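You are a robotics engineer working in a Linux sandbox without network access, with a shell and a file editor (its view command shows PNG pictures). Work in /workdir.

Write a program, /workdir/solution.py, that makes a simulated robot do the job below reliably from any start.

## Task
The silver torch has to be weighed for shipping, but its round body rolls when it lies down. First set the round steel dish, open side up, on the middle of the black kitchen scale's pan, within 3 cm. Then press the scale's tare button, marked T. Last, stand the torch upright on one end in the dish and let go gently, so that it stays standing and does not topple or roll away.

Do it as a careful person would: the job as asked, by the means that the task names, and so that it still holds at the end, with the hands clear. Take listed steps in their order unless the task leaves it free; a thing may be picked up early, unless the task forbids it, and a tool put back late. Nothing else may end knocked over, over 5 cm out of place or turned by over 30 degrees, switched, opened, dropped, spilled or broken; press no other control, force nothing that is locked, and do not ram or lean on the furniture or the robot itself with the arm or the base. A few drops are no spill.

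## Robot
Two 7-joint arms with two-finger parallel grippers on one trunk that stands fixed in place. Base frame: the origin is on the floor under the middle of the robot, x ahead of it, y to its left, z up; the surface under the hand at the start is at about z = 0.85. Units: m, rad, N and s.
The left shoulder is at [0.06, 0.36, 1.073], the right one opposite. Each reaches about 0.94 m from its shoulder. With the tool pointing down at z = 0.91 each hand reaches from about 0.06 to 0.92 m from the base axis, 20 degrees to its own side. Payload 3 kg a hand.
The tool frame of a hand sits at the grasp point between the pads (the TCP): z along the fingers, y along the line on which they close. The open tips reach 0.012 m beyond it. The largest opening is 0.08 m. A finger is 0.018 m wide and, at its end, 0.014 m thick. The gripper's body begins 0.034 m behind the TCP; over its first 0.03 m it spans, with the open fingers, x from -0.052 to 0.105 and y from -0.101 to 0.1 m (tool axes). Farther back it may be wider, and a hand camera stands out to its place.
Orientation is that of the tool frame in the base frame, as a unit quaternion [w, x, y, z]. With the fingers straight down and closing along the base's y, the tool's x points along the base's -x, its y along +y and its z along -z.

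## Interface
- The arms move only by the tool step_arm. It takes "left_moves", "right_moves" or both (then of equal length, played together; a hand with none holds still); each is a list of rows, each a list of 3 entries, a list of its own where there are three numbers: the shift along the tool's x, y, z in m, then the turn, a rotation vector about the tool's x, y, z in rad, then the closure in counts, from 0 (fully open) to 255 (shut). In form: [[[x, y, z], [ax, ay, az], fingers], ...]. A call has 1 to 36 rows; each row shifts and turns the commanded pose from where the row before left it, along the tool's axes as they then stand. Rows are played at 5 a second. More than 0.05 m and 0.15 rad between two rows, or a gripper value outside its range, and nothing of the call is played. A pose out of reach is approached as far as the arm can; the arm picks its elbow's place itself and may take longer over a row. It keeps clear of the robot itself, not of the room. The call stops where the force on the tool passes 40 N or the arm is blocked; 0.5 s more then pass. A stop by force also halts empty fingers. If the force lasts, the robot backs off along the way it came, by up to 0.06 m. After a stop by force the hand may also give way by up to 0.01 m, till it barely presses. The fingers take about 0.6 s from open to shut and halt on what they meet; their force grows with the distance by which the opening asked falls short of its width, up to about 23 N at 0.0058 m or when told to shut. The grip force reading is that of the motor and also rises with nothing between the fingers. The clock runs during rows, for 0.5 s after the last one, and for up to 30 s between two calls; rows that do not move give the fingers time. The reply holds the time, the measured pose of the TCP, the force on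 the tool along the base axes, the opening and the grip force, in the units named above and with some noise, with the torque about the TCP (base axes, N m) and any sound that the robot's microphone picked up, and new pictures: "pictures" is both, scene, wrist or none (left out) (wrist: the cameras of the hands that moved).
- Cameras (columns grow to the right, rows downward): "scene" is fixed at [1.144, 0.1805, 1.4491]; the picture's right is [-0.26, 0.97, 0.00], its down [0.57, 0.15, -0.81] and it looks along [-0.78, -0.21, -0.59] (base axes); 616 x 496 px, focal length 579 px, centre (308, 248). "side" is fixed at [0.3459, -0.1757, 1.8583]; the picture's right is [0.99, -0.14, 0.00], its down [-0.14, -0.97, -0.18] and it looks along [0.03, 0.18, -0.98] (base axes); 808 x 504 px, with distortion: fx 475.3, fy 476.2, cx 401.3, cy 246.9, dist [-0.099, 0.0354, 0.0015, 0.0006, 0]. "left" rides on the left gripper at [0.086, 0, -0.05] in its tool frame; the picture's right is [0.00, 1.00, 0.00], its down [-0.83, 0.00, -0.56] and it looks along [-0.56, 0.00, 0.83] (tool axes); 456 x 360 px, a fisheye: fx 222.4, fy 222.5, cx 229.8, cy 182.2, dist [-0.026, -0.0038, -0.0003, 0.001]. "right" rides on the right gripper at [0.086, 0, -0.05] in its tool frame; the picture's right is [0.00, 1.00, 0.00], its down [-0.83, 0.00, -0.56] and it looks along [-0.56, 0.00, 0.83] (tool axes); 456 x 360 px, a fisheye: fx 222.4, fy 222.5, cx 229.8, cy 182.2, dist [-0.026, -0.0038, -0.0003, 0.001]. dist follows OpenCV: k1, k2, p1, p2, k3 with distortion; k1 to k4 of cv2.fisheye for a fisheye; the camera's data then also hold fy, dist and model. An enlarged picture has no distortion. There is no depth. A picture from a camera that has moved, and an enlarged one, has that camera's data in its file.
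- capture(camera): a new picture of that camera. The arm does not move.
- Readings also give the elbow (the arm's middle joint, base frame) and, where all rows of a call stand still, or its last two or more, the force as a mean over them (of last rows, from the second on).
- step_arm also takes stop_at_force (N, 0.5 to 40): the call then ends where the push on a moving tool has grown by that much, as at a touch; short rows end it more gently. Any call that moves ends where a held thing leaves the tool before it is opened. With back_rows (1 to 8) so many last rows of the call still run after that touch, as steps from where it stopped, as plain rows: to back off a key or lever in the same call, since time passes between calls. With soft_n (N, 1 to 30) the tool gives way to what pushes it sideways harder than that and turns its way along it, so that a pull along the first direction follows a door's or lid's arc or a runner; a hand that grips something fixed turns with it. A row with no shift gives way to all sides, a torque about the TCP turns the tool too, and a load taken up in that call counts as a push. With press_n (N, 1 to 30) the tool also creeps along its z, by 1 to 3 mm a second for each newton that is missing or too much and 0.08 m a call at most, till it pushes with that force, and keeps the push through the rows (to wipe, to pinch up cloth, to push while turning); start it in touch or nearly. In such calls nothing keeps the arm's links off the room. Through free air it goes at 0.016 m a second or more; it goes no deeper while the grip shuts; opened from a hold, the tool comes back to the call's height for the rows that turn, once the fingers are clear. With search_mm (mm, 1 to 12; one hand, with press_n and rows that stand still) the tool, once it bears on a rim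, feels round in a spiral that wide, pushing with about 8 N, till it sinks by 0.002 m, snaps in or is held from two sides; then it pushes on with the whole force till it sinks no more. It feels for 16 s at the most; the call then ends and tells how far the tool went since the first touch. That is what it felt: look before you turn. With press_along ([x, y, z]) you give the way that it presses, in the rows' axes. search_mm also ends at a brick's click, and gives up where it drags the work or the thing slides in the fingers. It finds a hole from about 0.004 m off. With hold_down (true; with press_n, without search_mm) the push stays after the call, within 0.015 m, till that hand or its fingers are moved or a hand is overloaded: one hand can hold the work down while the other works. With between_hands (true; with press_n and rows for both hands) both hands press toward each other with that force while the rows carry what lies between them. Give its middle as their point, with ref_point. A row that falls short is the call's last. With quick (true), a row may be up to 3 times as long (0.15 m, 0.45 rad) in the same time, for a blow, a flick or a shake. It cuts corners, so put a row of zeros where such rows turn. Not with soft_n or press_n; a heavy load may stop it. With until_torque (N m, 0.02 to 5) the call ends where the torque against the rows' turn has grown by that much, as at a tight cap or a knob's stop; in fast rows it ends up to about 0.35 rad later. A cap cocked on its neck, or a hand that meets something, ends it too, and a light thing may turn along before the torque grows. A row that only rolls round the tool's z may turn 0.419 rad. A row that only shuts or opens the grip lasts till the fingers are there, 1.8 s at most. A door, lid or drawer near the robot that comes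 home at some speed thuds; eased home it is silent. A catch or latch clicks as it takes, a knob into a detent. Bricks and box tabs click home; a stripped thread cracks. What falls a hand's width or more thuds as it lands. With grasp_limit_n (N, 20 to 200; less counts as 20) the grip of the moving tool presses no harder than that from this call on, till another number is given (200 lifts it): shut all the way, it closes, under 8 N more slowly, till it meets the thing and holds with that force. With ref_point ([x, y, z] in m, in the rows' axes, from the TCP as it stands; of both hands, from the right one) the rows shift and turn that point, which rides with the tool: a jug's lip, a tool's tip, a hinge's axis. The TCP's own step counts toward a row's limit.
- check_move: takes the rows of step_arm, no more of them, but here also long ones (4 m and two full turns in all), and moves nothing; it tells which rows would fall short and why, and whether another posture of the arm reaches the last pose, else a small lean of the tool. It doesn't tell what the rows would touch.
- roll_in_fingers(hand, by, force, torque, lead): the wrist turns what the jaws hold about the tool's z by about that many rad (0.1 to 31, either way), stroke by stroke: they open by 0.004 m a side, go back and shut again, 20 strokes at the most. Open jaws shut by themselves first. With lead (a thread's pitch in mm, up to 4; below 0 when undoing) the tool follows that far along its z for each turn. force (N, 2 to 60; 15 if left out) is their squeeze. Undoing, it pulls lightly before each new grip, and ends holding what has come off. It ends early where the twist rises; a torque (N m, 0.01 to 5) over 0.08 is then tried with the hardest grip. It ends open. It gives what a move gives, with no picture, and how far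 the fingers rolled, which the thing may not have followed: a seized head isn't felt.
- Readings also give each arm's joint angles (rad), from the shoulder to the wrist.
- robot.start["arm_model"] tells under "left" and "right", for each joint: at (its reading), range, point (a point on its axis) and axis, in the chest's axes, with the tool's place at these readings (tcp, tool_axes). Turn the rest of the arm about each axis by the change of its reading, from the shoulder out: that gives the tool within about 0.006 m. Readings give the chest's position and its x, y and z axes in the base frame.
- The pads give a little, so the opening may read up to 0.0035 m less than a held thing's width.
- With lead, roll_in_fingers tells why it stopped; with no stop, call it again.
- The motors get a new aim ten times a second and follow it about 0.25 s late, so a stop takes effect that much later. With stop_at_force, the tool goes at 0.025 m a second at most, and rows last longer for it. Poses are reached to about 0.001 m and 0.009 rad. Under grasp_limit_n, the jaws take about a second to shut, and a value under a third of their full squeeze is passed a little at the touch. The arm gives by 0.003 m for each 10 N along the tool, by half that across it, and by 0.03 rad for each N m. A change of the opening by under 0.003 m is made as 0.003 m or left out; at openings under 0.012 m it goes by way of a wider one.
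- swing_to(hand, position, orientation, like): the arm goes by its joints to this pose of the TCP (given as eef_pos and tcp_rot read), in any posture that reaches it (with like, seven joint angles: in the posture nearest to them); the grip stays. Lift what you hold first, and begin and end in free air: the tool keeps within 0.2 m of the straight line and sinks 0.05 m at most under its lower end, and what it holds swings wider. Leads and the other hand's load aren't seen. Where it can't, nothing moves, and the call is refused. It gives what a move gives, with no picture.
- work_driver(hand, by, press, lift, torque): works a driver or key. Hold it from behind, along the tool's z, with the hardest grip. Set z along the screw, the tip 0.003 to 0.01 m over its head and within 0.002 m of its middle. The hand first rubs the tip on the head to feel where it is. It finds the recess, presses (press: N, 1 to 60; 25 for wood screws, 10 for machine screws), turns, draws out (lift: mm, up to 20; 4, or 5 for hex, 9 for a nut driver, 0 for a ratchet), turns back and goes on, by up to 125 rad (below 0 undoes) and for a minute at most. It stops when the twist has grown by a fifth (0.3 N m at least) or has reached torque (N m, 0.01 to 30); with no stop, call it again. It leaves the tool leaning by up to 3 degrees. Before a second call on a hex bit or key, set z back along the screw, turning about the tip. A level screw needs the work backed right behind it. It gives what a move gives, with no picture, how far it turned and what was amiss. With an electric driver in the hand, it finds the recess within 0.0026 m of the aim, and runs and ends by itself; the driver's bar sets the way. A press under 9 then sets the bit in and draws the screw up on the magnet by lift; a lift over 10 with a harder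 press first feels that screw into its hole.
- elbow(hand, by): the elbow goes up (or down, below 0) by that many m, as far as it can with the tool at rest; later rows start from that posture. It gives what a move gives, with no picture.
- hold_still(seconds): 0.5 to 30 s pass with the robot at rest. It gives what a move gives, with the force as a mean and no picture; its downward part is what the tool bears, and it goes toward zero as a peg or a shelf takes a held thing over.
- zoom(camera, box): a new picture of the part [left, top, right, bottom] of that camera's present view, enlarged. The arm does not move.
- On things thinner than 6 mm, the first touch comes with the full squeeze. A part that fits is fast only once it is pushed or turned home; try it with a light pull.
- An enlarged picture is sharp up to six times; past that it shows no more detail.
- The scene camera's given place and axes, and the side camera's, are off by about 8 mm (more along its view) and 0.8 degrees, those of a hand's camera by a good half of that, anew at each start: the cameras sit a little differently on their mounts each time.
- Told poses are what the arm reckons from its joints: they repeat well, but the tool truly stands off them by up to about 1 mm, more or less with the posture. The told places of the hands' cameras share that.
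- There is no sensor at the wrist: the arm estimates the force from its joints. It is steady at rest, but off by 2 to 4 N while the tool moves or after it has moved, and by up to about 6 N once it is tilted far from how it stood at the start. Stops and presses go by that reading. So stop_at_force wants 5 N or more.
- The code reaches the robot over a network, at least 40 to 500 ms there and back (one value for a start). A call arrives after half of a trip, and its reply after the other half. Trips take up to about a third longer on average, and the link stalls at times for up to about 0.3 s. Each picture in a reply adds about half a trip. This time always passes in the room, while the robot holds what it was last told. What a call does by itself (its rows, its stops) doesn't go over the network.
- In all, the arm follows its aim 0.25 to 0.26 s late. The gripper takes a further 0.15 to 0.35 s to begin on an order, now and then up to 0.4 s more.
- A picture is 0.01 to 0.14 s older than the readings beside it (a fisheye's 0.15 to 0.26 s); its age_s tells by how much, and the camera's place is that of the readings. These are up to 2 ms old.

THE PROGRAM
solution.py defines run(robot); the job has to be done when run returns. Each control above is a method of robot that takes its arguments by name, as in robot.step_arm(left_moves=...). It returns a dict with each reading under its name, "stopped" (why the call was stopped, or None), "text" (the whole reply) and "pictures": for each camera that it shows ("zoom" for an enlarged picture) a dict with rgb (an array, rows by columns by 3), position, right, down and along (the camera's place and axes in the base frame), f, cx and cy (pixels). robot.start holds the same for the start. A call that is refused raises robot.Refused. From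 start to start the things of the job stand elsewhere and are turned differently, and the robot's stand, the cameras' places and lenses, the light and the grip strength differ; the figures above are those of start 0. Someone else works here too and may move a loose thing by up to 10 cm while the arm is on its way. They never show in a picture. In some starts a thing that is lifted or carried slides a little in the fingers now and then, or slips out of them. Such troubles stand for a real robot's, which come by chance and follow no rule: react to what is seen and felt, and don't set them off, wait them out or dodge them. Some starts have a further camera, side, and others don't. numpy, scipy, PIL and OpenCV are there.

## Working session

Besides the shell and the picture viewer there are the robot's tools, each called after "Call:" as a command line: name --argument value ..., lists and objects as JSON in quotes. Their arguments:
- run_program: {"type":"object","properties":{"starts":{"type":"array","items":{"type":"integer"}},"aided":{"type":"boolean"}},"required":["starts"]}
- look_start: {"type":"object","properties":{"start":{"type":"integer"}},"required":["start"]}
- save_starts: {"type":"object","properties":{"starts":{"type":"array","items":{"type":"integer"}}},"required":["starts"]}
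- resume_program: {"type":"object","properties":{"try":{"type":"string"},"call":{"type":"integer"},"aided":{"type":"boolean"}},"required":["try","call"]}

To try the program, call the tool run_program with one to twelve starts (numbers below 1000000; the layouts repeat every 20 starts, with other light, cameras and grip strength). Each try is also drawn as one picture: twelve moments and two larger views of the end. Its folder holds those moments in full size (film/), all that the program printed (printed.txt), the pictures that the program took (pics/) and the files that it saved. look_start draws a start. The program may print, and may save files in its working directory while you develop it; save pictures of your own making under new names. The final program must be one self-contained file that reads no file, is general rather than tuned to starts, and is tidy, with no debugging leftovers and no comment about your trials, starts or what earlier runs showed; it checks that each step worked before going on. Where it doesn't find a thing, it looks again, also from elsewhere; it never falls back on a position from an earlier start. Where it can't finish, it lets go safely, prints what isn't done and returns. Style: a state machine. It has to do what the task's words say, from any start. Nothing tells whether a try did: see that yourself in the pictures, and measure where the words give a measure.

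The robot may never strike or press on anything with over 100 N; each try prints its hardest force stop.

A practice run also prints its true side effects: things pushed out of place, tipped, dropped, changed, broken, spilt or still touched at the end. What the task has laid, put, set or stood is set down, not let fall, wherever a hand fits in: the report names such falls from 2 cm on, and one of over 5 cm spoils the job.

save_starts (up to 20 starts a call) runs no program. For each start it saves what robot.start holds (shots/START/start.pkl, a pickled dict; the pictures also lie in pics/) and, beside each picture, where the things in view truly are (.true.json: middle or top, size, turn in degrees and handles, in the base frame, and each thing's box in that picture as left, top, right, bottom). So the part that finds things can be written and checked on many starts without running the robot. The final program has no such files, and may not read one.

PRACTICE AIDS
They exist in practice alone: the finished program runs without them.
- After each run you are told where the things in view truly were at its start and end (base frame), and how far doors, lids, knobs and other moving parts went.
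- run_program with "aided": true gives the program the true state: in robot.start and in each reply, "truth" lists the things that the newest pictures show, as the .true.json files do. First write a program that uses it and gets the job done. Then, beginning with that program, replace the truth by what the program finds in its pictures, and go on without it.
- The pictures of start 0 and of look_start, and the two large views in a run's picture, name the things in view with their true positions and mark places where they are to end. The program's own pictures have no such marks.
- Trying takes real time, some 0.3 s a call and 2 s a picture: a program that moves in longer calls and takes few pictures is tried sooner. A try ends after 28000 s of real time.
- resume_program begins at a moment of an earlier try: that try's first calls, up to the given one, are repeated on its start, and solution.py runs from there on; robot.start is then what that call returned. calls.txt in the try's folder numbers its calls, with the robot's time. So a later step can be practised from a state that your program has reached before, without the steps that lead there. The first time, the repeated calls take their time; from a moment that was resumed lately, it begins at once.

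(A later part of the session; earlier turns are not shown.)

```bash
cd /workdir/dev/src; cat a_base.py b_vision.py
```

```text
"""Set the steel dish on the kitchen scale, tare the scale, and stand the torch in the dish.

The things are found by fitting their outlines to the edges in the pictures. Arm moves are
rehearsed on a model of the arm against a map of what stands on the table. A state machine
(class Job) runs the steps, checks each one, and looks again when a thing has moved or slipped.

A pose is a 4 x 4 matrix in the base frame; most functions also take stacks of poses.
"""
import collections
import itertools

import cv2
import numpy as np
from scipy import ndimage
from scipy.spatial.transform import Rotation

TABLE = 0.85                              # height of the table top
AREA = ((0.16, 1.0), (-0.68, 0.68))       # x and y range in which things are sought
CELL = 0.01                               # step of the grids over that area
CRUISE = TABLE + 0.3                      # height at which empty hands travel


class Trouble(Exception):
    """A step did not go as planned."""


# ---------------------------------------------------------------------------- poses

def pose(position=(0, 0, 0), turn=(0, 0, 0)):
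    position, turn = np.broadcast_arrays(np.array(position, float), np.array(turn, float))
    result = np.tile(np.eye(4), position.shape[:-1] + (1, 1))
    result[..., :3, :3] = Rotation.from_rotvec(turn.reshape(-1, 3).copy()).as_matrix().reshape(
        turn.shape + (3,))
    result[..., :3, 3] = position
    return result


def shift(x=0.0, y=0.0, z=0.0):
    return pose(np.stack(np.broadcast_arrays(x, y, z), -1))


def turn(x=0.0, y=0.0, z=0.0):
    return pose(turn=np.stack(np.broadcast_arrays(x, y, z), -1))


def rotvec(poses):
    matrices = poses[..., :3, :3]
    return Rotation.from_matrix(matrices.reshape(-1, 3, 3)).as_rotvec().reshape(matrices.shape[:-1])


def place_of(poses):
    return poses[..., :3, 3]


def apply(poses, points):
    return points @ np.swapaxes(poses[..., :3, :3], -1, -2) + poses[..., None, :3, 3]


def placed(poses, balls):
    """Balls (x, y, z, radius) carried along by poses."""
    centres = apply(poses, balls[:, :3])
    return np.concatenate([centres, np.broadcast_to(balls[:, 3:], centres[..., :1].shape)], -1)


def at_height(poses, z):
    return shift(z=z - poses[..., 2, 3]) @ poses


def distance(a, b):
    """Distance between two poses as seen from above."""
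    return float(np.linalg.norm((place_of(a) - place_of(b))[:2]))


def near_to(a, b, length, angle):
    """Whether two poses differ by less than a length and an angle."""
    step = inverse(a) @ b
    return np.linalg.norm(place_of(step)) < length and np.linalg.norm(rotvec(step)) < angle


def heading(vector):
    return float(np.arctan2(vector[1], vector[0]))


def lean(of):
    """Angle between a pose's z axis and the vertical."""
    return float(np.arccos(np.clip(of[2, 2], -1, 1)))


def between(a, b, count):
    """count poses in even steps from a (left out) to b, along a new first axis."""
    a, b = np.broadcast_arrays(a, b)
    share = (np.arange(1, count + 1) / count).reshape((-1,) + (1,) * (a.ndim - 1))
    steps = a @ pose(turn=share * rotvec(inverse(a) @ b))
    steps[..., :3, 3] = place_of(a) + share * (place_of(b) - place_of(a))
    return steps


inverse = np.linalg.inv
DOWN = turn(y=np.pi)                      # fingers straight down, camera towards the robot
HOVER = shift(z=-0.11)                    # from a grip back to where the hand looks at the thing


# ---------------------------------------------------------------------------- the things
# An outline is a set of edge points with their tangents and contrasts. Seen from outside, it runs
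# anticlockwise; a contrast of 1 says that it is brighter outside, -1 darker, and 0 says nothing.
# Besides its outline and its measures, a thing has:
#   SURE              the match from which on it counts as seen
#   DEPTH             how far to either side of an edge the contrast is read
#   METAL             points that have to look like bright metal
#   BALLS             its bulk, as rows of x, y, z and radius
#   RESTING, PROPPED  its attitudes on a flat top, and on the edge of something
#   SLIPS, PLAY       its large and its small moves between the fingers, in the tool frame

def circle(radius, z, angles):
    """Points and tangents on a circle round the z axis."""
    cos, sin = np.cos(angles), np.sin(angles)
    return (np.stack([radius * cos, radius * sin, z + 0 * cos], -1),
            np.stack([-sin, cos, 0 * cos], -1))


def polyline(corners, step, margin=0.0):
    """Points and tangents along straight lines, keeping a margin from the corners."""
    points, tangents = [], []
    for a, b in itertools.pairwise(np.array(corners, float)):
        length = np.linalg.norm(b - a)
        for along in np.arange(margin + step / 2, length - margin, step):
            points.append(a + (b - a) * along / length)
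            tangents.append((b - a) / length)
    return np.array(points), np.array(tangents)


def rectangle(x, y, z):
    return [(x[i], y[j], z) for i, j in ((0, 0), (1, 0), (1, 1), (0, 1), (0, 0))]


def joined(*parts):
    """An outline from parts of the form (points, tangents, contrast)."""
    points, tangents, contrasts = zip(*parts)
    members = np.repeat(np.eye(len(parts)), [part.shape[-2] for part in points], axis=0)
    return np.concatenate(points, -2), np.concatenate(tangents, -2), members @ contrasts, members


def sight_radius(points, eyes, z):
    """How far from the z axis the lines from points to eyes pass the height z."""
    sight = eyes[:, None] - points
    passing = points + sight * (z - points[..., 2:]) / np.maximum(sight[..., 2:], 1e-3)
    return np.linalg.norm(passing[..., :2], axis=-1)


class Dish:
    """Origin in the middle of its foot, z up."""
    NAME, DEPTH, SURE = "dish", 0.003, 0.42
    RIM, HEIGHT, FLOOR_RADIUS, FLOOR = 0.074, 0.042, 0.063, 0.014
    WALL_SLOPE = np.radians(18)
    OPENING, HELD_WIDTH = 0.04, (0.001, 0.012)
    PLAY = (0.006, 0.002, 0.004, 0.03, 0.12, 0.02)
    SLIPS = turn(y=np.arange(-0.6, 0.61, 0.05))
    ROUND = np.linspace(0, 2 * np.pi, 36, endpoint=False)
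    EDGES = joined((*circle(RIM, HEIGHT, ROUND), 0), (*circle(FLOOR_RADIUS, FLOOR, ROUND), -1))
    BALLS = np.array([(*point, 0.021) for point in circle(0.055, 0.021, ROUND[::3])[0]])
    METAL = circle(0.035, FLOOR, ROUND[::6])[0]
    RESTING = pose()[None]
    PROPPED = turn(z=ROUND[::3]) @ shift(z=0.012) @ turn(y=0.2)

    @classmethod
    def outline(cls, eyes):
        """The outline as seen from each of the eyes (in the own frame), and which points show."""
        points = cls.EDGES[0]
        clear = sight_radius(points, eyes, cls.HEIGHT) < cls.RIM - 0.004
        return *cls.EDGES, clear | (points[:, 2] == cls.HEIGHT)


class Scale:
    """Origin on the table under the middle of the pan, x away from the display."""
    NAME, DEPTH, SURE = "scale", 0.002, 0.5
    TOP, OPENING = 0.018, 0.0
    BODY = ((-0.128, 0.092), (-0.085, 0.085))
    DISPLAY = ((-0.1165, -0.0915), (-0.0305, 0.0305))
    BUTTON = (-0.104, -0.056, 0.021)
    EDGES = joined((*polyline(rectangle(*BODY, TOP), 0.014, 0.02), 1),
                   (*polyline(rectangle(*DISPLAY, TOP), 0.005, 0.002), -1))
    METAL = None
    BALLS = np.array([(x, y, 0, 0.04) for x in np.linspace(-0.095, 0.06, 5) for y in (-0.05, 0, 0.05)])
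    RESTING = turn(z=np.radians(np.arange(0, 360, 8)))
    PROPPED = None

    @classmethod
    def covers(cls, place, points):
        """Which points lie over the scale."""
        low, high = np.transpose(cls.BODY)
        local = apply(inverse(place), points)[..., :2]
        return ((low < local) & (local < high)).all(-1)

    @classmethod
    def outline(cls, eyes):
        return *cls.EDGES, True


class Torch:
    """Origin in the middle of its axis, z from the wide head to the tail."""
    NAME, DEPTH, SURE = "torch", 0.0, 0.4
    HALF, HEAD, BARREL = 0.082, 0.0217, 0.0147
    OPENING, HELD_WIDTH = 0.062, (0.022, 0.036)
    PLAY = (0.002, 0.001, 0.005, 0.01, 0.04, 0)
    SLIPS = turn(y=np.arange(-0.3, 0.31, 0.05))
    UPRIGHT = 0.4                         # it cannot stand with more lean than this
    STATIONS = np.linspace(-0.078, 0.078, 18)
    RADII = np.interp(STATIONS, (-0.046, -0.021), (HEAD, BARREL))
    SLOPES = np.gradient(RADII, STATIONS)
    GROOVES = (-0.0655, -0.0585, -0.0515)
    BALLS = np.column_stack([0 * RADII, 0 * RADII, STATIONS, RADII])[1::3]
    METAL = np.delete(circle(0.5 * RADII, STATIONS, 2.4 * np.arange(18))[0], (1, 2, 3, 7, 8), 0)
    LYING = shift(z=0.019) @ turn(y=np.radians(92.3))     # on head and tail, the tail towards x
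    STANDING = shift(z=HALF)
    RESTING = np.array([*turn(z=Dish.ROUND) @ LYING, STANDING])
    TILTS = np.array([-0.42, -0.28, -0.14, 0.14, 0.28, 0.42])
    PROPPED = np.concatenate(turn(z=Dish.ROUND[:, None]) @ shift(z=0.018 + HALF * abs(TILTS))
                             @ turn(y=np.pi / 2 + TILTS))

    @classmethod
    def outline(cls, eyes):
        facing = np.arctan2(eyes[:, 1:2], eyes[:, :1])
        away = np.hypot(eyes[:, 1:2], eyes[:, :1]) + 1e-6
        graze = np.arccos(np.clip((cls.RADII + cls.SLOPES * (eyes[:, 2:] - cls.STATIONS)) / away,
                                  -1, 1))
        parts = []
        for side in (1, -1):
            points = circle(cls.RADII, cls.STATIONS, facing + side * graze)[0]
            tangents = circle(cls.SLOPES, 1.0, facing + side * graze)[0]
            parts += [(points[:, span], tangents[:, span], 0) for span in np.s_[:7, 7:]]
        arc = facing + np.linspace(-0.9, 0.9, 7)
        parts.append((*circle(cls.HEAD, np.repeat(cls.GROOVES, 5), np.tile(arc[:, 1:-1], 3)), 0))
        for end, radius in ((-cls.HALF, cls.HEAD), (cls.HALF, cls.BARREL)):
            face_seen = eyes[:, 2:] / end > 1
            parts.append((*circle(radius - 0.001, end, arc + np.pi * face_seen), 0))
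        return *joined(*parts), True


class HeldTorch:
    """The torch across the fingers, which their camera sees nearly end-on; in the torch's frame."""
    NAME, DEPTH, METAL, SURE = "torch", 0.0, None, 0.5
    PLAY = (0.003, 0.001, 0, 0, 0.03, 0.01)
    SLIPS = np.concatenate(turn(y=np.arange(-0.4, 0.8, 0.025)[:, None])
                           @ shift(x=np.arange(-0.03, 0.02, 0.002)))
    CAP = 0.014
    ARC = np.linspace(-1.5, 1.5, 24)

    @classmethod
    def outline(cls, eyes):
        """The cap on the tail, and as much of the head as shows beside it."""
        angles = np.arctan2(eyes[:, 1:2], eyes[:, :1]) + np.r_[Dish.ROUND, cls.ARC]
        on_cap = np.arange(angles.shape[1]) < len(Dish.ROUND)
        points, tangents = circle(np.where(on_cap, cls.CAP, Torch.HEAD),
                                  np.where(on_cap, Torch.HALF, -0.046), angles)
        shown = on_cap | (sight_radius(points, eyes, Torch.HALF) > Torch.BARREL)
        return *joined((points, tangents, 0)), shown


class Fingers:
    """The open fingers as their own hand's camera sees them, in the tool frame."""
    DEPTH, METAL = 0.0, None
    BACK = ((9, 68, -32), (9, 68.5, -21.5), (9, 55.5, -5.5), (9, 55.5, 10), (9, 40, 10))    # mm
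    PAD = ((9, 50.8, 10), (9, 50.8, -5.5), (-9, 50, -5.5))
    FRONT = ((-9, 42, -5.5), (-9, 50, -5.5), (-9, 57, -20.5))
    EDGES = joined(*[(*polyline(np.multiply(line, (0.001, 0.001 * side, 0.001)), 0.002), dark * side)
                     for line, dark in ((BACK, 0), (PAD, -1), (FRONT, 0)) for side in (1, -1)])

    @classmethod
    def outline(cls, eyes):
        return *cls.EDGES, True


# ---------------------------------------------------------------------------- seeing

def edge_field(rgb):
    """Thin edges as unit vectors of twice their normal's angle, so that the sign drops out."""
    image = cv2.GaussianBlur(rgb.astype(np.float32), (0, 0), 0.9)
    dx, dy = (cv2.Sobel(image, cv2.CV_32F, *order) / 8 for order in ((1, 0), (0, 1)))
    strongest = (dx * dx + dy * dy).argmax(2)[..., None]
    dx, dy = (np.take_along_axis(d, strongest, 2)[..., 0] for d in (dx, dy))
    ridge = cv2.Canny((16 * dx).astype(np.int16), (16 * dy).astype(np.int16), 40, 64,
                      L2gradient=True) > 0
    weight = ridge / (dx * dx + dy * dy + np.float32(4 ** 2))
    return np.dstack([(dx * dx - dy * dy) * weight, 2 * dx * dy * weight])


def widened(field, sigma):
    field = cv2.GaussianBlur(field, (0, 0), sigma) * np.float32(sigma * np.sqrt(2 * np.pi))
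    return field / np.maximum(1, np.hypot(field[..., :1], field[..., 1:]))


def sample(image, pixels):
    flat = pixels.reshape(-1, pixels.shape[-2], 2).astype(np.float32)
    values = cv2.remap(image, flat, None, cv2.INTER_LINEAR)
    return values.reshape(pixels.shape[:-1] + image.shape[2:])


def table_grid(height=0.0):
    x, y = np.meshgrid(*(np.arange(*limits, CELL) for limits in AREA), indexing="ij")
    return np.dstack([x, y, np.full(x.shape, TABLE + height)])


class View:
    """A picture with its camera, and with the parts of it that the robot's own arms hide."""

    def __init__(self, picture, balls, correction=np.eye(4)):
        self.camera = picture
        self.rgb = np.ascontiguousarray(picture["rgb"])
        self.log = np.log(self.rgb.astype(np.float32) + 16)
        self.eye = apply(correction, np.array([picture["position"]], float))[0]
        self.axes = [picture[key] for key in ("right", "down", "along")] @ correction[:3, :3].T
        self.edges = edge_field(self.rgb)
        self.free_range = self._free_range(balls)
        self._fields = {}
        self.bare, self.metal = self._materials()

    def project(self, points):
        camera = self.camera
        x, y, z = np.moveaxis((points - self.eye) @ self.axes.T, -1, 0)
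        across = np.hypot(x, y) + 1e-9
        k = camera.get("dist")
        if camera.get("model") == "fisheye":
            angle = np.minimum(np.arctan2(across, z), 1.7)
            radius = angle * np.polyval([*k[::-1], 1], angle * angle)
        else:
            radius = np.minimum(across / np.maximum(z, 1e-3), 3)
            if k is not None:
                radius = radius * np.polyval([k[4], k[1], k[0], 1], np.minimum(radius ** 2, 1.5))
        return np.stack([camera["cx"] + camera["f"] * radius * x / across,
                         camera["cy"] + camera.get("fy", camera["f"]) * radius * y / across], -1)

    def _free_range(self, balls):
        """For each pixel, how far its ray runs before it meets the robot."""
        free = np.full(self.rgb.shape[:2], 9, np.float32)
        ranges = np.linalg.norm(balls[:, :3] - self.eye, axis=1)
        ring = circle(1, 0, np.linspace(0, 2 * np.pi, 16, endpoint=False))[0]
        for index in np.argsort(-ranges):
            centre, radius, reach = balls[index, :3], balls[index, 3], ranges[index]
            sight = (centre - self.eye) / reach
            if reach > 1.2 * radius and sight @ self.axes[2] > 0.2:
                across = np.linalg.svd(sight[None])[2][1:]
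                rim = centre + ring[:, :2] @ across * radius / np.sqrt(1 - (radius / reach) ** 2)
                cv2.fillConvexPoly(free, np.rint(self.project(rim)).astype(np.int32), float(reach))
        if self.camera.get("model") == "fisheye":
            rows, columns = np.indices(free.shape)
            off_centre = np.hypot(columns - free.shape[1] / 2, rows - free.shape[0] / 2)
            free[off_centre > 0.485 * free.shape[1]] = 0
        return cv2.erode(free, np.ones((5, 5)), borderType=cv2.BORDER_CONSTANT, borderValue=0)

    def sees(self, points, pixels):
        return sample(self.free_range, pixels) > np.linalg.norm(points - self.eye, axis=-1)

    def _materials(self):
        """Masks of the pixels that look like the bare table top, and like bright grey metal."""
        smooth = cv2.GaussianBlur(self.log, (0, 0), 1.0)
        light = smooth.mean(2)
        tint = smooth - light[..., None]
        grid = table_grid()
        pixels = self.project(grid)
        seen = self.sees(grid, pixels)
        if not seen.any():
            return np.zeros((2,) + light.shape, np.float32)
        levels = sample(light, pixels)
        level = np.percentile(levels[seen], 85)
        tint = tint - np.median(sample(tint, pixels)[seen & (levels > level - 0.25)], 0)
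        off_colour = np.abs(tint).max(2)
        rough = cv2.GaussianBlur(np.abs(light - cv2.GaussianBlur(light, (0, 0), 2.0)), (0, 0), 1.5)
        alike = np.uint8((light > level - 0.35) & (off_colour < 0.06))
        bare = cv2.morphologyEx(alike & (rough < 0.008), cv2.MORPH_OPEN, np.ones((7, 7)))
        for _ in range(6):
            bare = cv2.dilate(bare, None) & alike
        letter = np.ones((3, 3) if self.camera.get("model") == "fisheye" else (7, 7))
        printed = cv2.dilate(cv2.morphologyEx(light, cv2.MORPH_BLACKHAT, letter), letter) > 0.3
        return np.float32(bare), np.float32((light > level - 0.9) & (off_colour < 0.11) & ~printed)

    def _blurred(self, level):
        if level not in self._fields:
            sigma = 2 ** (level / 2)
            light = cv2.GaussianBlur(2 * self.log.mean(2), (0, 0), 0.8 * sigma)
            self._fields[level] = widened(self.edges, sigma), light
        return self._fields[level]

    def support(self, thing, poses, slack):
        """For each pose: the summed fit of its outline to the picture, and the share in view."""
        eyes = apply(inverse(poses), self.eye[None])[:, 0]
        points, tangents, contrasts, members, shown = thing.outline(eyes)
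        places = apply(poses, points)
        pixels = self.project(places)
        dx, dy = np.moveaxis(self.project(apply(poses, points + 1e-4 * tangents)) - pixels, -1, 0)
        outward = np.stack([-dy, dx], -1) / (np.hypot(dx, dy)[..., None] + 1e-12)
        zoom = self.camera["f"] / np.linalg.norm(places - self.eye, axis=-1, keepdims=True)
        level = int(np.clip(np.rint(2 * np.log2(slack * np.median(zoom[:, 0]))), 0, 8))
        edges, light = self._blurred(level)
        reach = np.maximum(thing.DEPTH * zoom, 1 + 2 ** (level / 2))
        edge, (u, v) = sample(edges, pixels), np.moveaxis(outward, -1, 0)
        on_edge = np.maximum(edge[..., 0] * (u * u - v * v) + edge[..., 1] * 2 * u * v, -0.3)
        rise = sample(light, pixels + reach * outward) - sample(light, pixels - reach * outward)
        fit = np.where(contrasts, (on_edge + np.tanh(contrasts * rise)) / 2, on_edge)
        if thing.METAL is not None:
            metal = sample(self.metal, self.project(apply(poses, thing.METAL)))
            fit = fit * np.minimum(metal.mean(1, keepdims=True) / 0.8, 1) ** 3
        weights = shown * self.sees(places, pixels) * (zoom[:, :1, 0] > 370)
        sizes = np.maximum(np.broadcast_to(shown, fit.shape) @ members, 1)
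        return (fit * weights) @ members / sizes, weights @ members / sizes


def match(thing, poses, views, slack=0.001):
    """How well the outline fits the views: about 1 at best, and low if any part of it is missing."""
    fit, share = np.sum([view.support(thing, poses.reshape(-1, 4, 4), slack) for view in views], 0)
    parts = np.maximum(fit / np.maximum(share, 0.75), 0)
    return (np.exp(np.log(parts + 0.1).mean(1)) - 0.1).reshape(poses.shape[:-2])


def refine(thing, start, views, spread, pivot=None):
    """The match and the pose that fits the views best near start.

    spread says how far it may shift along and turn about the axes of pivot, or the base's.
    """
    random = np.random.default_rng(0)
    pivot = pose(place_of(start)) if pivot is None else pivot

    def varied(steps):
        return pivot @ pose(steps[..., :3], steps[..., 3:]) @ inverse(pivot) @ start

    mean, steps = np.zeros(6), random.normal(size=(400, 6)) * spread
    for slack in (0.004, 0.003, 0.003, 0.002, 0.002, 0.0015, 0.001, 0.001, 0.0007):
        steps[0] = mean
        best = steps[np.argsort(-match(thing, varied(steps), views, slack))[:20]]
        mean = best.mean(0)
        steps = (mean + 0.3 * random.normal(size=(160, 20)) @ (best - mean)
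                 + 0.06 * random.normal(size=(160, 6)) * spread)
    return float(match(thing, varied(mean), views)), varied(mean)


def search(thing, poses, views, spread, count, apart):
    """Try all the poses roughly and the likeliest ones closely; fits, the best one first.

    Of poses that differ by less than apart (in their axes, in their places), only one is tried.
    """
    batches = np.array_split(poses, len(poses) // 4000 + 1)
    scores = np.concatenate([match(thing, batch, views, 0.005) for batch in batches])
    fits = []
    for _ in range(count):
        best = poses[scores.argmax()]
        fits.append(refine(thing, best, views, spread))
        alike = np.abs(poses - best)[:, :3].max(1) < np.repeat(apart, (3, 1))
        scores[alike.all(1)] = -np.inf
    return sorted(fits, key=lambda fit: -fit[0])


def mount_correction(picture, tool):
    """How a hand camera truly sits, in the tool frame: found from its view of the open fingers."""
    offsets = np.array(list(itertools.product(np.arange(-0.021, 0.022, 0.003), repeat=3)))
    views = [View(picture, np.zeros((0, 4)))]
    poses = tool @ pose(offsets)
    start = poses[match(Fingers, poses, views, 0.0015).argmax()]
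    score, seen = refine(Fingers, start, views, (0.002, 0.002, 0.002, 0.008, 0, 0), start)
    return score, inverse(seen) @ tool


def count_glyphs(view, scale):
    """How many characters the scale's display shows: dark spots of their size, at any threshold."""
    step = 0.00025
    x, y = np.meshgrid(*(np.arange(low - 0.006, high + 0.006, step) for low, high in Scale.DISPLAY),
                       indexing="ij")
    points = apply(scale, np.dstack([x, y, np.full(x.shape, Scale.TOP)]))
    light = cv2.GaussianBlur(sample(view.rgb, view.project(points)).mean(2), (0, 0), 1.0)
    ink = cv2.morphologyEx(light, cv2.MORPH_BLACKHAT, np.ones((19, 19))) / np.percentile(light, 80)
    counts = []
    for level in np.geomspace(0.06, 0.5, 8):
        spots = ndimage.label(ink > level)[0]
        sizes = [np.multiply(spots[box].shape, step) for box in ndimage.find_objects(spots)]
        counts.append(sum(0.011 < tall < 0.018 and 0.006 < wide < 0.013 for tall, wide in sizes))
    return max(counts)


class Room:
    """What stands on the table: a block of cells, carved by each ray that ends on the bare top."""
    CELLS = np.stack([table_grid(height) for height in np.arange(CELL / 2, 0.26, CELL)], 2)

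    def __init__(self):
        self.seen, self.free = np.zeros((2,) + self.CELLS.shape[:3], int)     # in how many views

    def carve(self, view):
        pixels = view.project(self.CELLS)
        seen = view.sees(self.CELLS, pixels)
        self.seen += seen
        self.free += seen & (sample(view.bare, pixels) > 0.5)

    def relief(self):
        """Mask of the table top from its front edge on, and the greatest heights of its clutter."""
        bare = ndimage.binary_opening(2 * self.free[..., 0] > self.seen[..., 0], iterations=2)
        parts = ndimage.label(bare)[0]
        sizes = np.bincount(parts.ravel(), minlength=2)[1:]
        if not sizes.any():
            raise Trouble("the table is not in view")
        top = np.uint8(np.isin(parts, 1 + np.flatnonzero(sizes > 0.25 * sizes.max())))
        top = np.maximum.accumulate(cv2.fillConvexPoly(top, cv2.convexHull(cv2.findNonZero(top)), 1))
        heights = CELL * np.cumprod((self.seen > 0) & (self.free == 0), 2).sum(2)
        return top > 0, heights * ndimage.binary_erosion(top)


def signed_distance(inside):
    return CELL * (ndimage.distance_transform_edt(inside) - ndimage.distance_transform_edt(~inside)
                   + 0.5 - inside)


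class Obstacles:
    """Distances to the clutter, to the table and its edge, and to the things that are not held."""

    def __init__(self, room, places, handled, other_arm):
        grid, (top, heights) = table_grid(), room.relief()
        for thing, place in places.items():
            balls = placed(place, thing.BALLS)
            apart = np.linalg.norm(grid[:, :, None, :2] - balls[:, :2], axis=-1) - balls[:, 3]
            heights[apart.min(2) < 0.025] = 0
        heights[Scale.covers(places[Scale], grid)] = Scale.TOP
        self.clutter = signed_distance(Room.CELLS[..., 2] > TABLE + heights[..., None])
        self.inset = signed_distance(top)
        self.dish = places[Dish] if handled is not Dish else shift(z=-1)
        self.balls = other_arm
        if handled is not Torch:
            self.balls = np.vstack([other_arm, placed(places[Torch], Torch.BALLS)])

    @staticmethod
    def _look_up(field, points):
        cells = (points - Room.CELLS[0, 0, 0])[..., :field.ndim] / CELL
        return ndimage.map_coordinates(field, np.moveaxis(cells, -1, 0), order=1, mode="nearest")

    def gaps(self, balls):
        centres = balls[..., :3]
        above_map = np.maximum(centres[..., 2] - Room.CELLS[0, 0, -1, 2], 0)
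        x, y, z = np.moveaxis(apply(inverse(self.dish), centres), -1, 0)
        squares = ((centres ** 2).sum(-1)[..., None] - 2 * centres @ self.balls[:, :3].T
                   + (self.balls[:, :3] ** 2).sum(1))
        return np.min([self._look_up(self.clutter, centres) + above_map,
                       centres[..., 2] - TABLE,
                       np.hypot(np.hypot(x, y) - Dish.RIM, np.maximum(z - Dish.HEIGHT, 0)),
                       (np.sqrt(np.abs(squares)) - self.balls[:, 3]).min(-1)], 0) - balls[..., 3]

    def edge_distance(self, points):
        return self._look_up(self.inset, points)
```

```bash
cd /workdir/dev/src; cat c_arm.py d_hand.py e_plan.py
```

```text
# ---------------------------------------------------------------------------- the arms

class ArmModel:
    """Kinematics of one arm, and its shape as balls (x, y, z, radius)."""
    HAND = np.array([(0, y, z, radius) for y in np.linspace(-0.078, 0.078, 7)
                     for z, radius in ((-0.056, 0.023), (-0.08, 0.028))]
                    + [(0.086, 0, -0.054, 0.022), (0.05, 0, -0.085, 0.018),
                       (-0.036, 0, -0.052, 0.021), (0, 0, -0.13, 0.047), (0, 0.06, -0.125, 0.03),
                       (0, -0.06, -0.125, 0.03), (0, 0, -0.19, 0.05), (0, 0, -0.245, 0.05)])

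    def __init__(self, start, side):
        model = start["arm_model"][side]
        chest = pose(start["chest position"])
        chest[:3, :3] = np.transpose(start["chest axes"])
        tool = pose(model["tcp"], Rotation.from_matrix(np.transpose(model["tool_axes"])).as_rotvec())
        self.sign = 1 if side == "left" else -1
        self.zero = np.array(model["at"])
        self.low, self.high = np.transpose(model["range"])
        self.tool = chest @ tool
        points = apply(chest, np.array(model["point"]))
        axes = np.array(model["axis"]) @ chest[:3, :3].T
        axes /= np.linalg.norm(axes, axis=1, keepdims=True)
        self.lines = np.stack([np.c_[points, np.ones(7)], np.c_[axes, np.zeros(7)]], 2)
        self.twists = np.zeros((7, 4, 4))
        self.twists[:, :3, :3] = np.cross(np.eye(3), axes[:, None])
        self.twists[:, :3, 3] = np.cross(points, axes)

    def forward(self, joints):
        """For rows of joint angles: the tool's poses, and a point and the axis of each joint."""
        angles = (joints - self.zero)[..., None, None]
        links = (np.eye(4) + np.sin(angles) * self.twists
                 + (1 - np.cos(angles)) * (self.twists @ self.twists))
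        for j in range(1, 7):
            links[:, j] = links[:, j - 1] @ links[:, j]
        lines = links[..., :3, :] @ self.lines
        return links[:, 6] @ self.tool, lines[..., 0], lines[..., 1]

    def approach(self, joints, goals, rounds):
        """Move the joints as little as possible to the goals, as the robot's controller does."""
        for _ in range(rounds):
            tool, points, axes = self.forward(joints)
            error = np.concatenate([place_of(goals) - place_of(tool),
                                    0.3 * rotvec(goals @ inverse(tool))], 1)
            rates = np.concatenate([np.cross(axes, place_of(tool)[:, None] - points), 0.3 * axes], 2)
            gram = rates.transpose(0, 2, 1) @ rates + 1e-4 * np.eye(6)
            step = (rates @ np.linalg.solve(gram, error[..., None]))[..., 0]
            step /= np.maximum(1, np.abs(step).max(1, keepdims=True) / 0.5)
            joints = np.clip(joints + step, self.low, self.high)
        return joints, np.linalg.norm(error, axis=1)

    def balls(self, joints, opening):
        """The arm as balls for rows of joint angles; the last four are the fingers."""
        tool, points, axes = self.forward(joints)
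        shoulder, elbow, wrist = points[:, 1], points[:, 3], points[:, 5]
        back = axes[:, 4] * np.sign(np.sum(axes[:, 4] * (elbow - wrist), 1, keepdims=True))
        lobe = -self.sign * axes[:, 5]
        links = [(shoulder, 0.1), ((shoulder + points[:, 2]) / 2, 0.08), (points[:, 2], 0.085),
                 (elbow, 0.1), (wrist + 0.32 * back, 0.075), (wrist + 0.23 * back, 0.062),
                 (wrist + 0.15 * back + 0.06 * lobe, 0.045),
                 (wrist + 0.08 * back + 0.085 * lobe, 0.04),
                 (wrist + 0.08 * lobe, 0.052), (wrist, 0.058)]
        fingers = [(0, side * (opening / 2 + y), z, radius) for side in (-1, 1)
                   for y, z, radius in ((0.016, -0.02, 0.013), (0.006, 0.002, 0.011))]
        hand = np.vstack([self.HAND, fingers])
        centres = np.concatenate([np.stack([link[0] for link in links], 1),
                                  apply(tool, hand[:, :3])], 1)
        radii = np.concatenate([[link[1] for link in links], hand[:, 3]])
        return np.dstack([centres, np.broadcast_to(radii, centres.shape[:2])])


class Hand:
    """One arm with its gripper: its latest readings and its moves."""
    MOST_ROWS, TOLERANCE = 36, (0.012, 0.08)
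    PARKING = (0.35, 0.5, 1.2)

    def __init__(self, robot, side):
        self.robot, self.side = robot, side
        self.model = ArmModel(robot.start, side)
        self.closure = 0
        self.trail = []                   # the poses passed since the fingers last moved
        self.mount = (0, np.eye(4))       # match and correction of the camera's mount
        self._note(robot.start)

    def _note(self, reply):
        w, x, y, z = reply[f"{self.side}_tcp_rot"]
        self.pose = pose(reply[f"{self.side}_eef_pos"], Rotation.from_quat((x, y, z, w)).as_rotvec())
        self.joints = np.array(reply[f"{self.side}_joint angles"])
        self.width = reply[f"{self.side}_width"]
        return reply

    def _rows(self, path):
        """The controller's rows that lead along a path, as arguments for the robot."""
        steps = inverse(np.array(path[:-1])) @ path[1:]
        rows = [[place_of(step).tolist(), rotvec(step).tolist(), self.closure] for step in steps]
        return {f"{self.side}_moves": rows}

    def _path(self, goals, stride, angle):
        path = [self.pose]
        for goal in goals:
            step = inverse(path[-1]) @ goal
            count = max(np.linalg.norm(place_of(step)) / stride, np.linalg.norm(rotvec(step)) / angle)
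            path += list(between(path[-1], goal, int(count) + 1))
        return path

    def _follow(self, goals, stride, **options):
        path = self._path(goals, stride, 0.14)
        self.trail += path
        for first in range(0, len(path) - 1, self.MOST_ROWS):
            part = path[first:first + self.MOST_ROWS + 1]
            reply = self._note(self.robot.step_arm(**self._rows(part), **options))
            if reply["stopped"] or not near_to(part[-1], self.pose, *self.TOLERANCE):
                break
        return reply

    def can_reach(self, *goals):
        """Ask the controller whether the arm could go through the poses from where it is."""
        path = self._path(goals, 0.15, 0.6)[:self.MOST_ROWS + 1]
        return "fall short" not in self.robot.check_move(**self._rows(path))["text"]

    def _check_arrival(self, goal, reply):
        if reply["stopped"]:
            raise Trouble(reply["stopped"])
        if not near_to(goal, self.pose, *self.TOLERANCE):
            raise Trouble(f"the {self.side} hand fell short of its goal")

    def move(self, *goals, stride=0.04, **options):
        """Go through the poses in straight lines."""
        self._check_arrival(goals[-1], self._follow(goals, stride, **options))

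    def swing(self, goal, joints):
        """Go to a high pose by the joints, to arrive in a chosen posture; else in a straight line."""
        x, y, z, w = Rotation.from_rotvec(rotvec(goal)).as_quat().tolist()
        try:
            reply = self._note(self.robot.swing_to(hand=self.side, position=place_of(goal).tolist(),
                                                   orientation=[w, x, y, z], like=joints.tolist()))
        except self.robot.Refused:
            reply = self._follow([goal], 0.04)
        self._check_arrival(goal, reply)

    def touch_down(self, depth, stride, force=5):
        """Sink slowly till the hand or its load meets something; returns the robot's reply."""
        reply = self._follow([shift(z=-depth) @ self.pose], stride, stop_at_force=force)
        if "as much as was asked" not in (reply["stopped"] or ""):
            raise Trouble(reply["stopped"] or "nothing was felt where a touch was due")
        return reply

    def grip(self, opening):
        """Set the opening between the fingers; 0 squeezes what lies between them."""
        closure = int(round(255 * (1 - opening / 0.08)))
        if closure != self.closure:
            self.closure, self.trail = closure, []
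            self._note(self.robot.step_arm(**self._rows([self.pose, self.pose])))

    def put_back(self):
        """Carry the load back the way that it came, and lower it till it touches."""
        low = shift(z=0.02) @ self.trail[0]
        way = itertools.takewhile(lambda step: not near_to(step, self.pose, 0.03, 0.15), self.trail)
        self.move(*[step for step in way if step[2, 3] > low[2, 3]][::-1], low, stride=0.03)
        self.touch_down(0.035, 0.0015)

    def posture(self, goal):
        """Joint angles for a pose, like those that the arm had at first."""
        return self.model.approach(self.model.zero[None], goal[None], 20)[0][0]

    def withdraw(self):
        """Back out of whatever lies between the fingers, and rise above the things."""
        if self.pose[2, 3] < CRUISE - 0.1:
            self._follow([self.pose @ HOVER], 0.03)
        if self.pose[2, 3] < CRUISE - 0.01:
            self._follow([at_height(self.pose, CRUISE + 0.06)], 0.04)

    def go_to(self, goal):
        """Take the empty hand to a high pose, and open it."""
        self.withdraw()
        if np.abs(self.posture(goal) - self.joints).max() > 0.15:
            self.swing(goal, self.posture(goal))
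        self.grip(0.08)

    def station(self, x, y, z):
        """A pose on the hand's own side of the robot."""
        return shift(x, y * self.model.sign, z) @ DOWN

    def parked_balls(self):
        """The room that the other hand has to leave to this arm in its parking place."""
        balls = self.model.balls(self.posture(self.station(*self.PARKING))[None], 0.08)[0]
        base = [(*balls[0, :2], balls[0, 2] - depth, 0.125) for depth in (0, 0.08, 0.16)]
        return np.vstack([base, balls[[1, 3, 5, 9, 10, 22, 27]] + (0, 0, 0, 0.03)])

    def balls(self):
        return self.model.balls(self.joints[None], self.width)[0]


# ---------------------------------------------------------------------------- planning
# A family of routes is a function that turns rows of numbers between -1 and 1 into the grips (the
# tool's pose in the thing's frame) and the ways (the thing's poses) of as many routes.

STRETCHED = 0.47                          # the elbow's angle at the arm's longest reach
Plan = collections.namedtuple("Plan", "cost hand joints grip way")


def level_carry(start, goal, rise, numbers):
    """Ways that keep a thing upright: up, round a detour and down from rise above the goal."""
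    lift, detour, yaw = numbers
    height = max(start[2, 3] + 0.03, goal[2, 3] + rise) + 0.08 * np.maximum(lift, 0)
    a, b = place_of(start), place_of(goal)
    aside = np.cross(b - a, (0, 0, 0.5))
    facing = turn(z=heading(start[:3, 0]) + np.multiply.outer([0.5, 1], yaw))
    middle = pose((a + b) / 2 + detour[:, None] * aside) @ facing[0]
    return [at_height(start, height), at_height(middle, height),
            at_height(pose(b) @ facing[1], height), shift(z=rise) @ pose(b) @ facing[1]]


def dish_routes(start, goal):
    """The dish is pinched by its sloping wall, anywhere round it and either way round."""
    def family(numbers):
        where, flipped = numbers[:2]
        grips = (turn(z=np.pi * where) @ shift(y=0.066, z=0.031) @ turn(x=-Dish.WALL_SLOPE) @ DOWN
                 @ turn(z=np.pi * (flipped > 0)))
        return grips, level_carry(start, goal, 0.025, numbers[2:5])
    return family


def standing_torch_routes(start, goal):
    """A torch that stands on its head is taken from above by its tail."""
    def family(numbers):
        grips = turn(z=np.pi * numbers[0]) @ shift(z=Torch.HALF - 0.018) @ DOWN
        return grips, level_carry(start, goal, 0.05, numbers[1:4])
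    return family


def lying_torch_routes(start, goal):
    """A lying torch is taken across its barrel, turned low over the table, and upended there."""
    def family(numbers):
        along, lift, bearing, radius, facing, way_round = numbers[:6]
        grips = (shift(x=-0.001, z=0.013 + 0.01 * np.maximum(along, 0)) @ turn(y=-np.pi / 2)
                 @ turn(x=np.pi) @ turn(y=-0.14))
        height = start[2, 3] + 0.04 + 0.08 * np.maximum(lift, 0)
        bearing = heading(-place_of(goal)) + 1.2 * bearing
        stage = pose(place_of(goal)) @ turn(z=bearing) @ shift(x=0.23 + 0.06 * radius)
        a, b = place_of(start), place_of(stage)
        tail, facing = heading(start[:3, 2]), 2.0 * facing
        swivel = (facing - tail) % (2 * np.pi) - 2 * np.pi * (way_round > 0)
        way = [at_height(start, height)]
        way += [at_height(pose(a + min(1.5 * share, 1) * (b - a)), height)
                @ turn(z=tail + share * swivel) @ turn(y=np.pi / 2) for share in (1 / 3, 2 / 3, 1)]
        above = shift(z=0.05) @ pose(place_of(goal)) @ turn(z=facing)
        upright = np.maximum(height + 0.09, above[:, 2, 3])
        return grips, way + [at_height(pose(b) @ turn(z=facing), upright), above]
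    return family


def button_routes(numbers):
    """The button is pressed straight down, with the hand turned any way."""
    return shift(*Scale.BUTTON) @ turn(z=np.pi * numbers[0]) @ shift(z=0.012) @ DOWN, []


def excess(values, limit):
    """Cost of falling below a limit: 0 above it, 1 at zero, growing on below."""
    return (np.maximum(limit - values, 0) / limit) ** 2


def tool_route(start, goal, grips, way):
    """The tool's poses: down to the thing, along its way to the goal, and away again."""
    taken = start @ grips
    route = [at_height(taken @ HOVER, CRUISE), taken @ HOVER, taken] + [step @ grips for step in way]
    if way:
        route.append(at_height(way[-1], goal[2, 3]) @ grips)
        route += [route[-1] @ HOVER, at_height(route[-1] @ HOVER, CRUISE)]
    return route


def rehearse(hand, thing, start, goal, grips, way, posture, obstacles):
    """Play routes on the arm's model; returns their costs and the postures that they begin in."""
    model, route = hand.model, tool_route(start, goal, grips, way)
    seeds = np.tile(model.zero, (len(grips), 1))
    seeds[:, [0, 2, 6]] += np.column_stack([posture[0], -posture[0], 3 * posture[1]])
    first = joints = model.approach(np.clip(seeds, model.low, model.high), route[0], 16)[0]

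    def crowding(balls):
        return excess(obstacles.gaps(balls), 0.025).sum(1)

    swing = np.linspace(hand.joints, first, 5)
    cost = 0.3 * np.abs(first - hand.joints).sum(1) + sum(crowding(model.balls(q, 0.08)) for q in swing[1:])
    for leg, (a, b) in enumerate(itertools.pairwise(route)):
        carrying = 2 <= leg < len(route) - 3
        for tool in between(a, b, 5):
            before, (joints, error) = joints, model.approach(joints, tool, 3)
            change = np.abs(joints - before)
            margins = np.minimum(joints - model.low, model.high - joints)
            cost += (1000 * np.maximum(error - 0.003, 0) + 0.2 * change.sum(1)
                     + (change.max(1) / 0.6) ** 4 + 3 * excess(margins, 0.2).sum(1)
                     + 2 * excess(joints[:, 3] - STRETCHED, 0.5)
                     + crowding(model.balls(joints, 0.02 if carrying else thing.OPENING)))
            if carrying:
                held = tool @ inverse(grips)
                cost += (crowding(placed(held, thing.BALLS)) + 3 * (held[:, 2, 3] - TABLE)
                         + excess(obstacles.edge_distance(place_of(held)), 0.12))
    return cost + 500 * np.linalg.norm(place_of(grips), axis=1), first


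def best_plan(hand, thing, start, goal, family, obstacles, setbacks):
    """The cheapest route of a family: found by trying many, and then varying the best ones.

    With each setback the choice is swayed further by chance, so that a bad route is not repeated.
    """
    random = np.random.default_rng(setbacks)
    sway = min(setbacks, 4) * hand.model.sign * random.normal(size=8)
    numbers = random.uniform(-1, 1, (8, 800))
    for spread in (0.25, 0.15, 0.07, 0):
        grips, way = family(numbers[2:])
        cost, joints = rehearse(hand, thing, start, goal, grips, way, numbers[:2], obstacles)
        cost += sway @ numbers
        order = np.argsort(cost)
        varied = np.tile(numbers[:, order[:12]], 12)
        varied[:, 12:] += spread * random.normal(size=varied[:, 12:].shape)
        numbers = np.clip(varied, -1, 1)
    best = order[0]
    return Plan(cost[best], hand, joints[best], grips[best], [step[best] for step in way])
```

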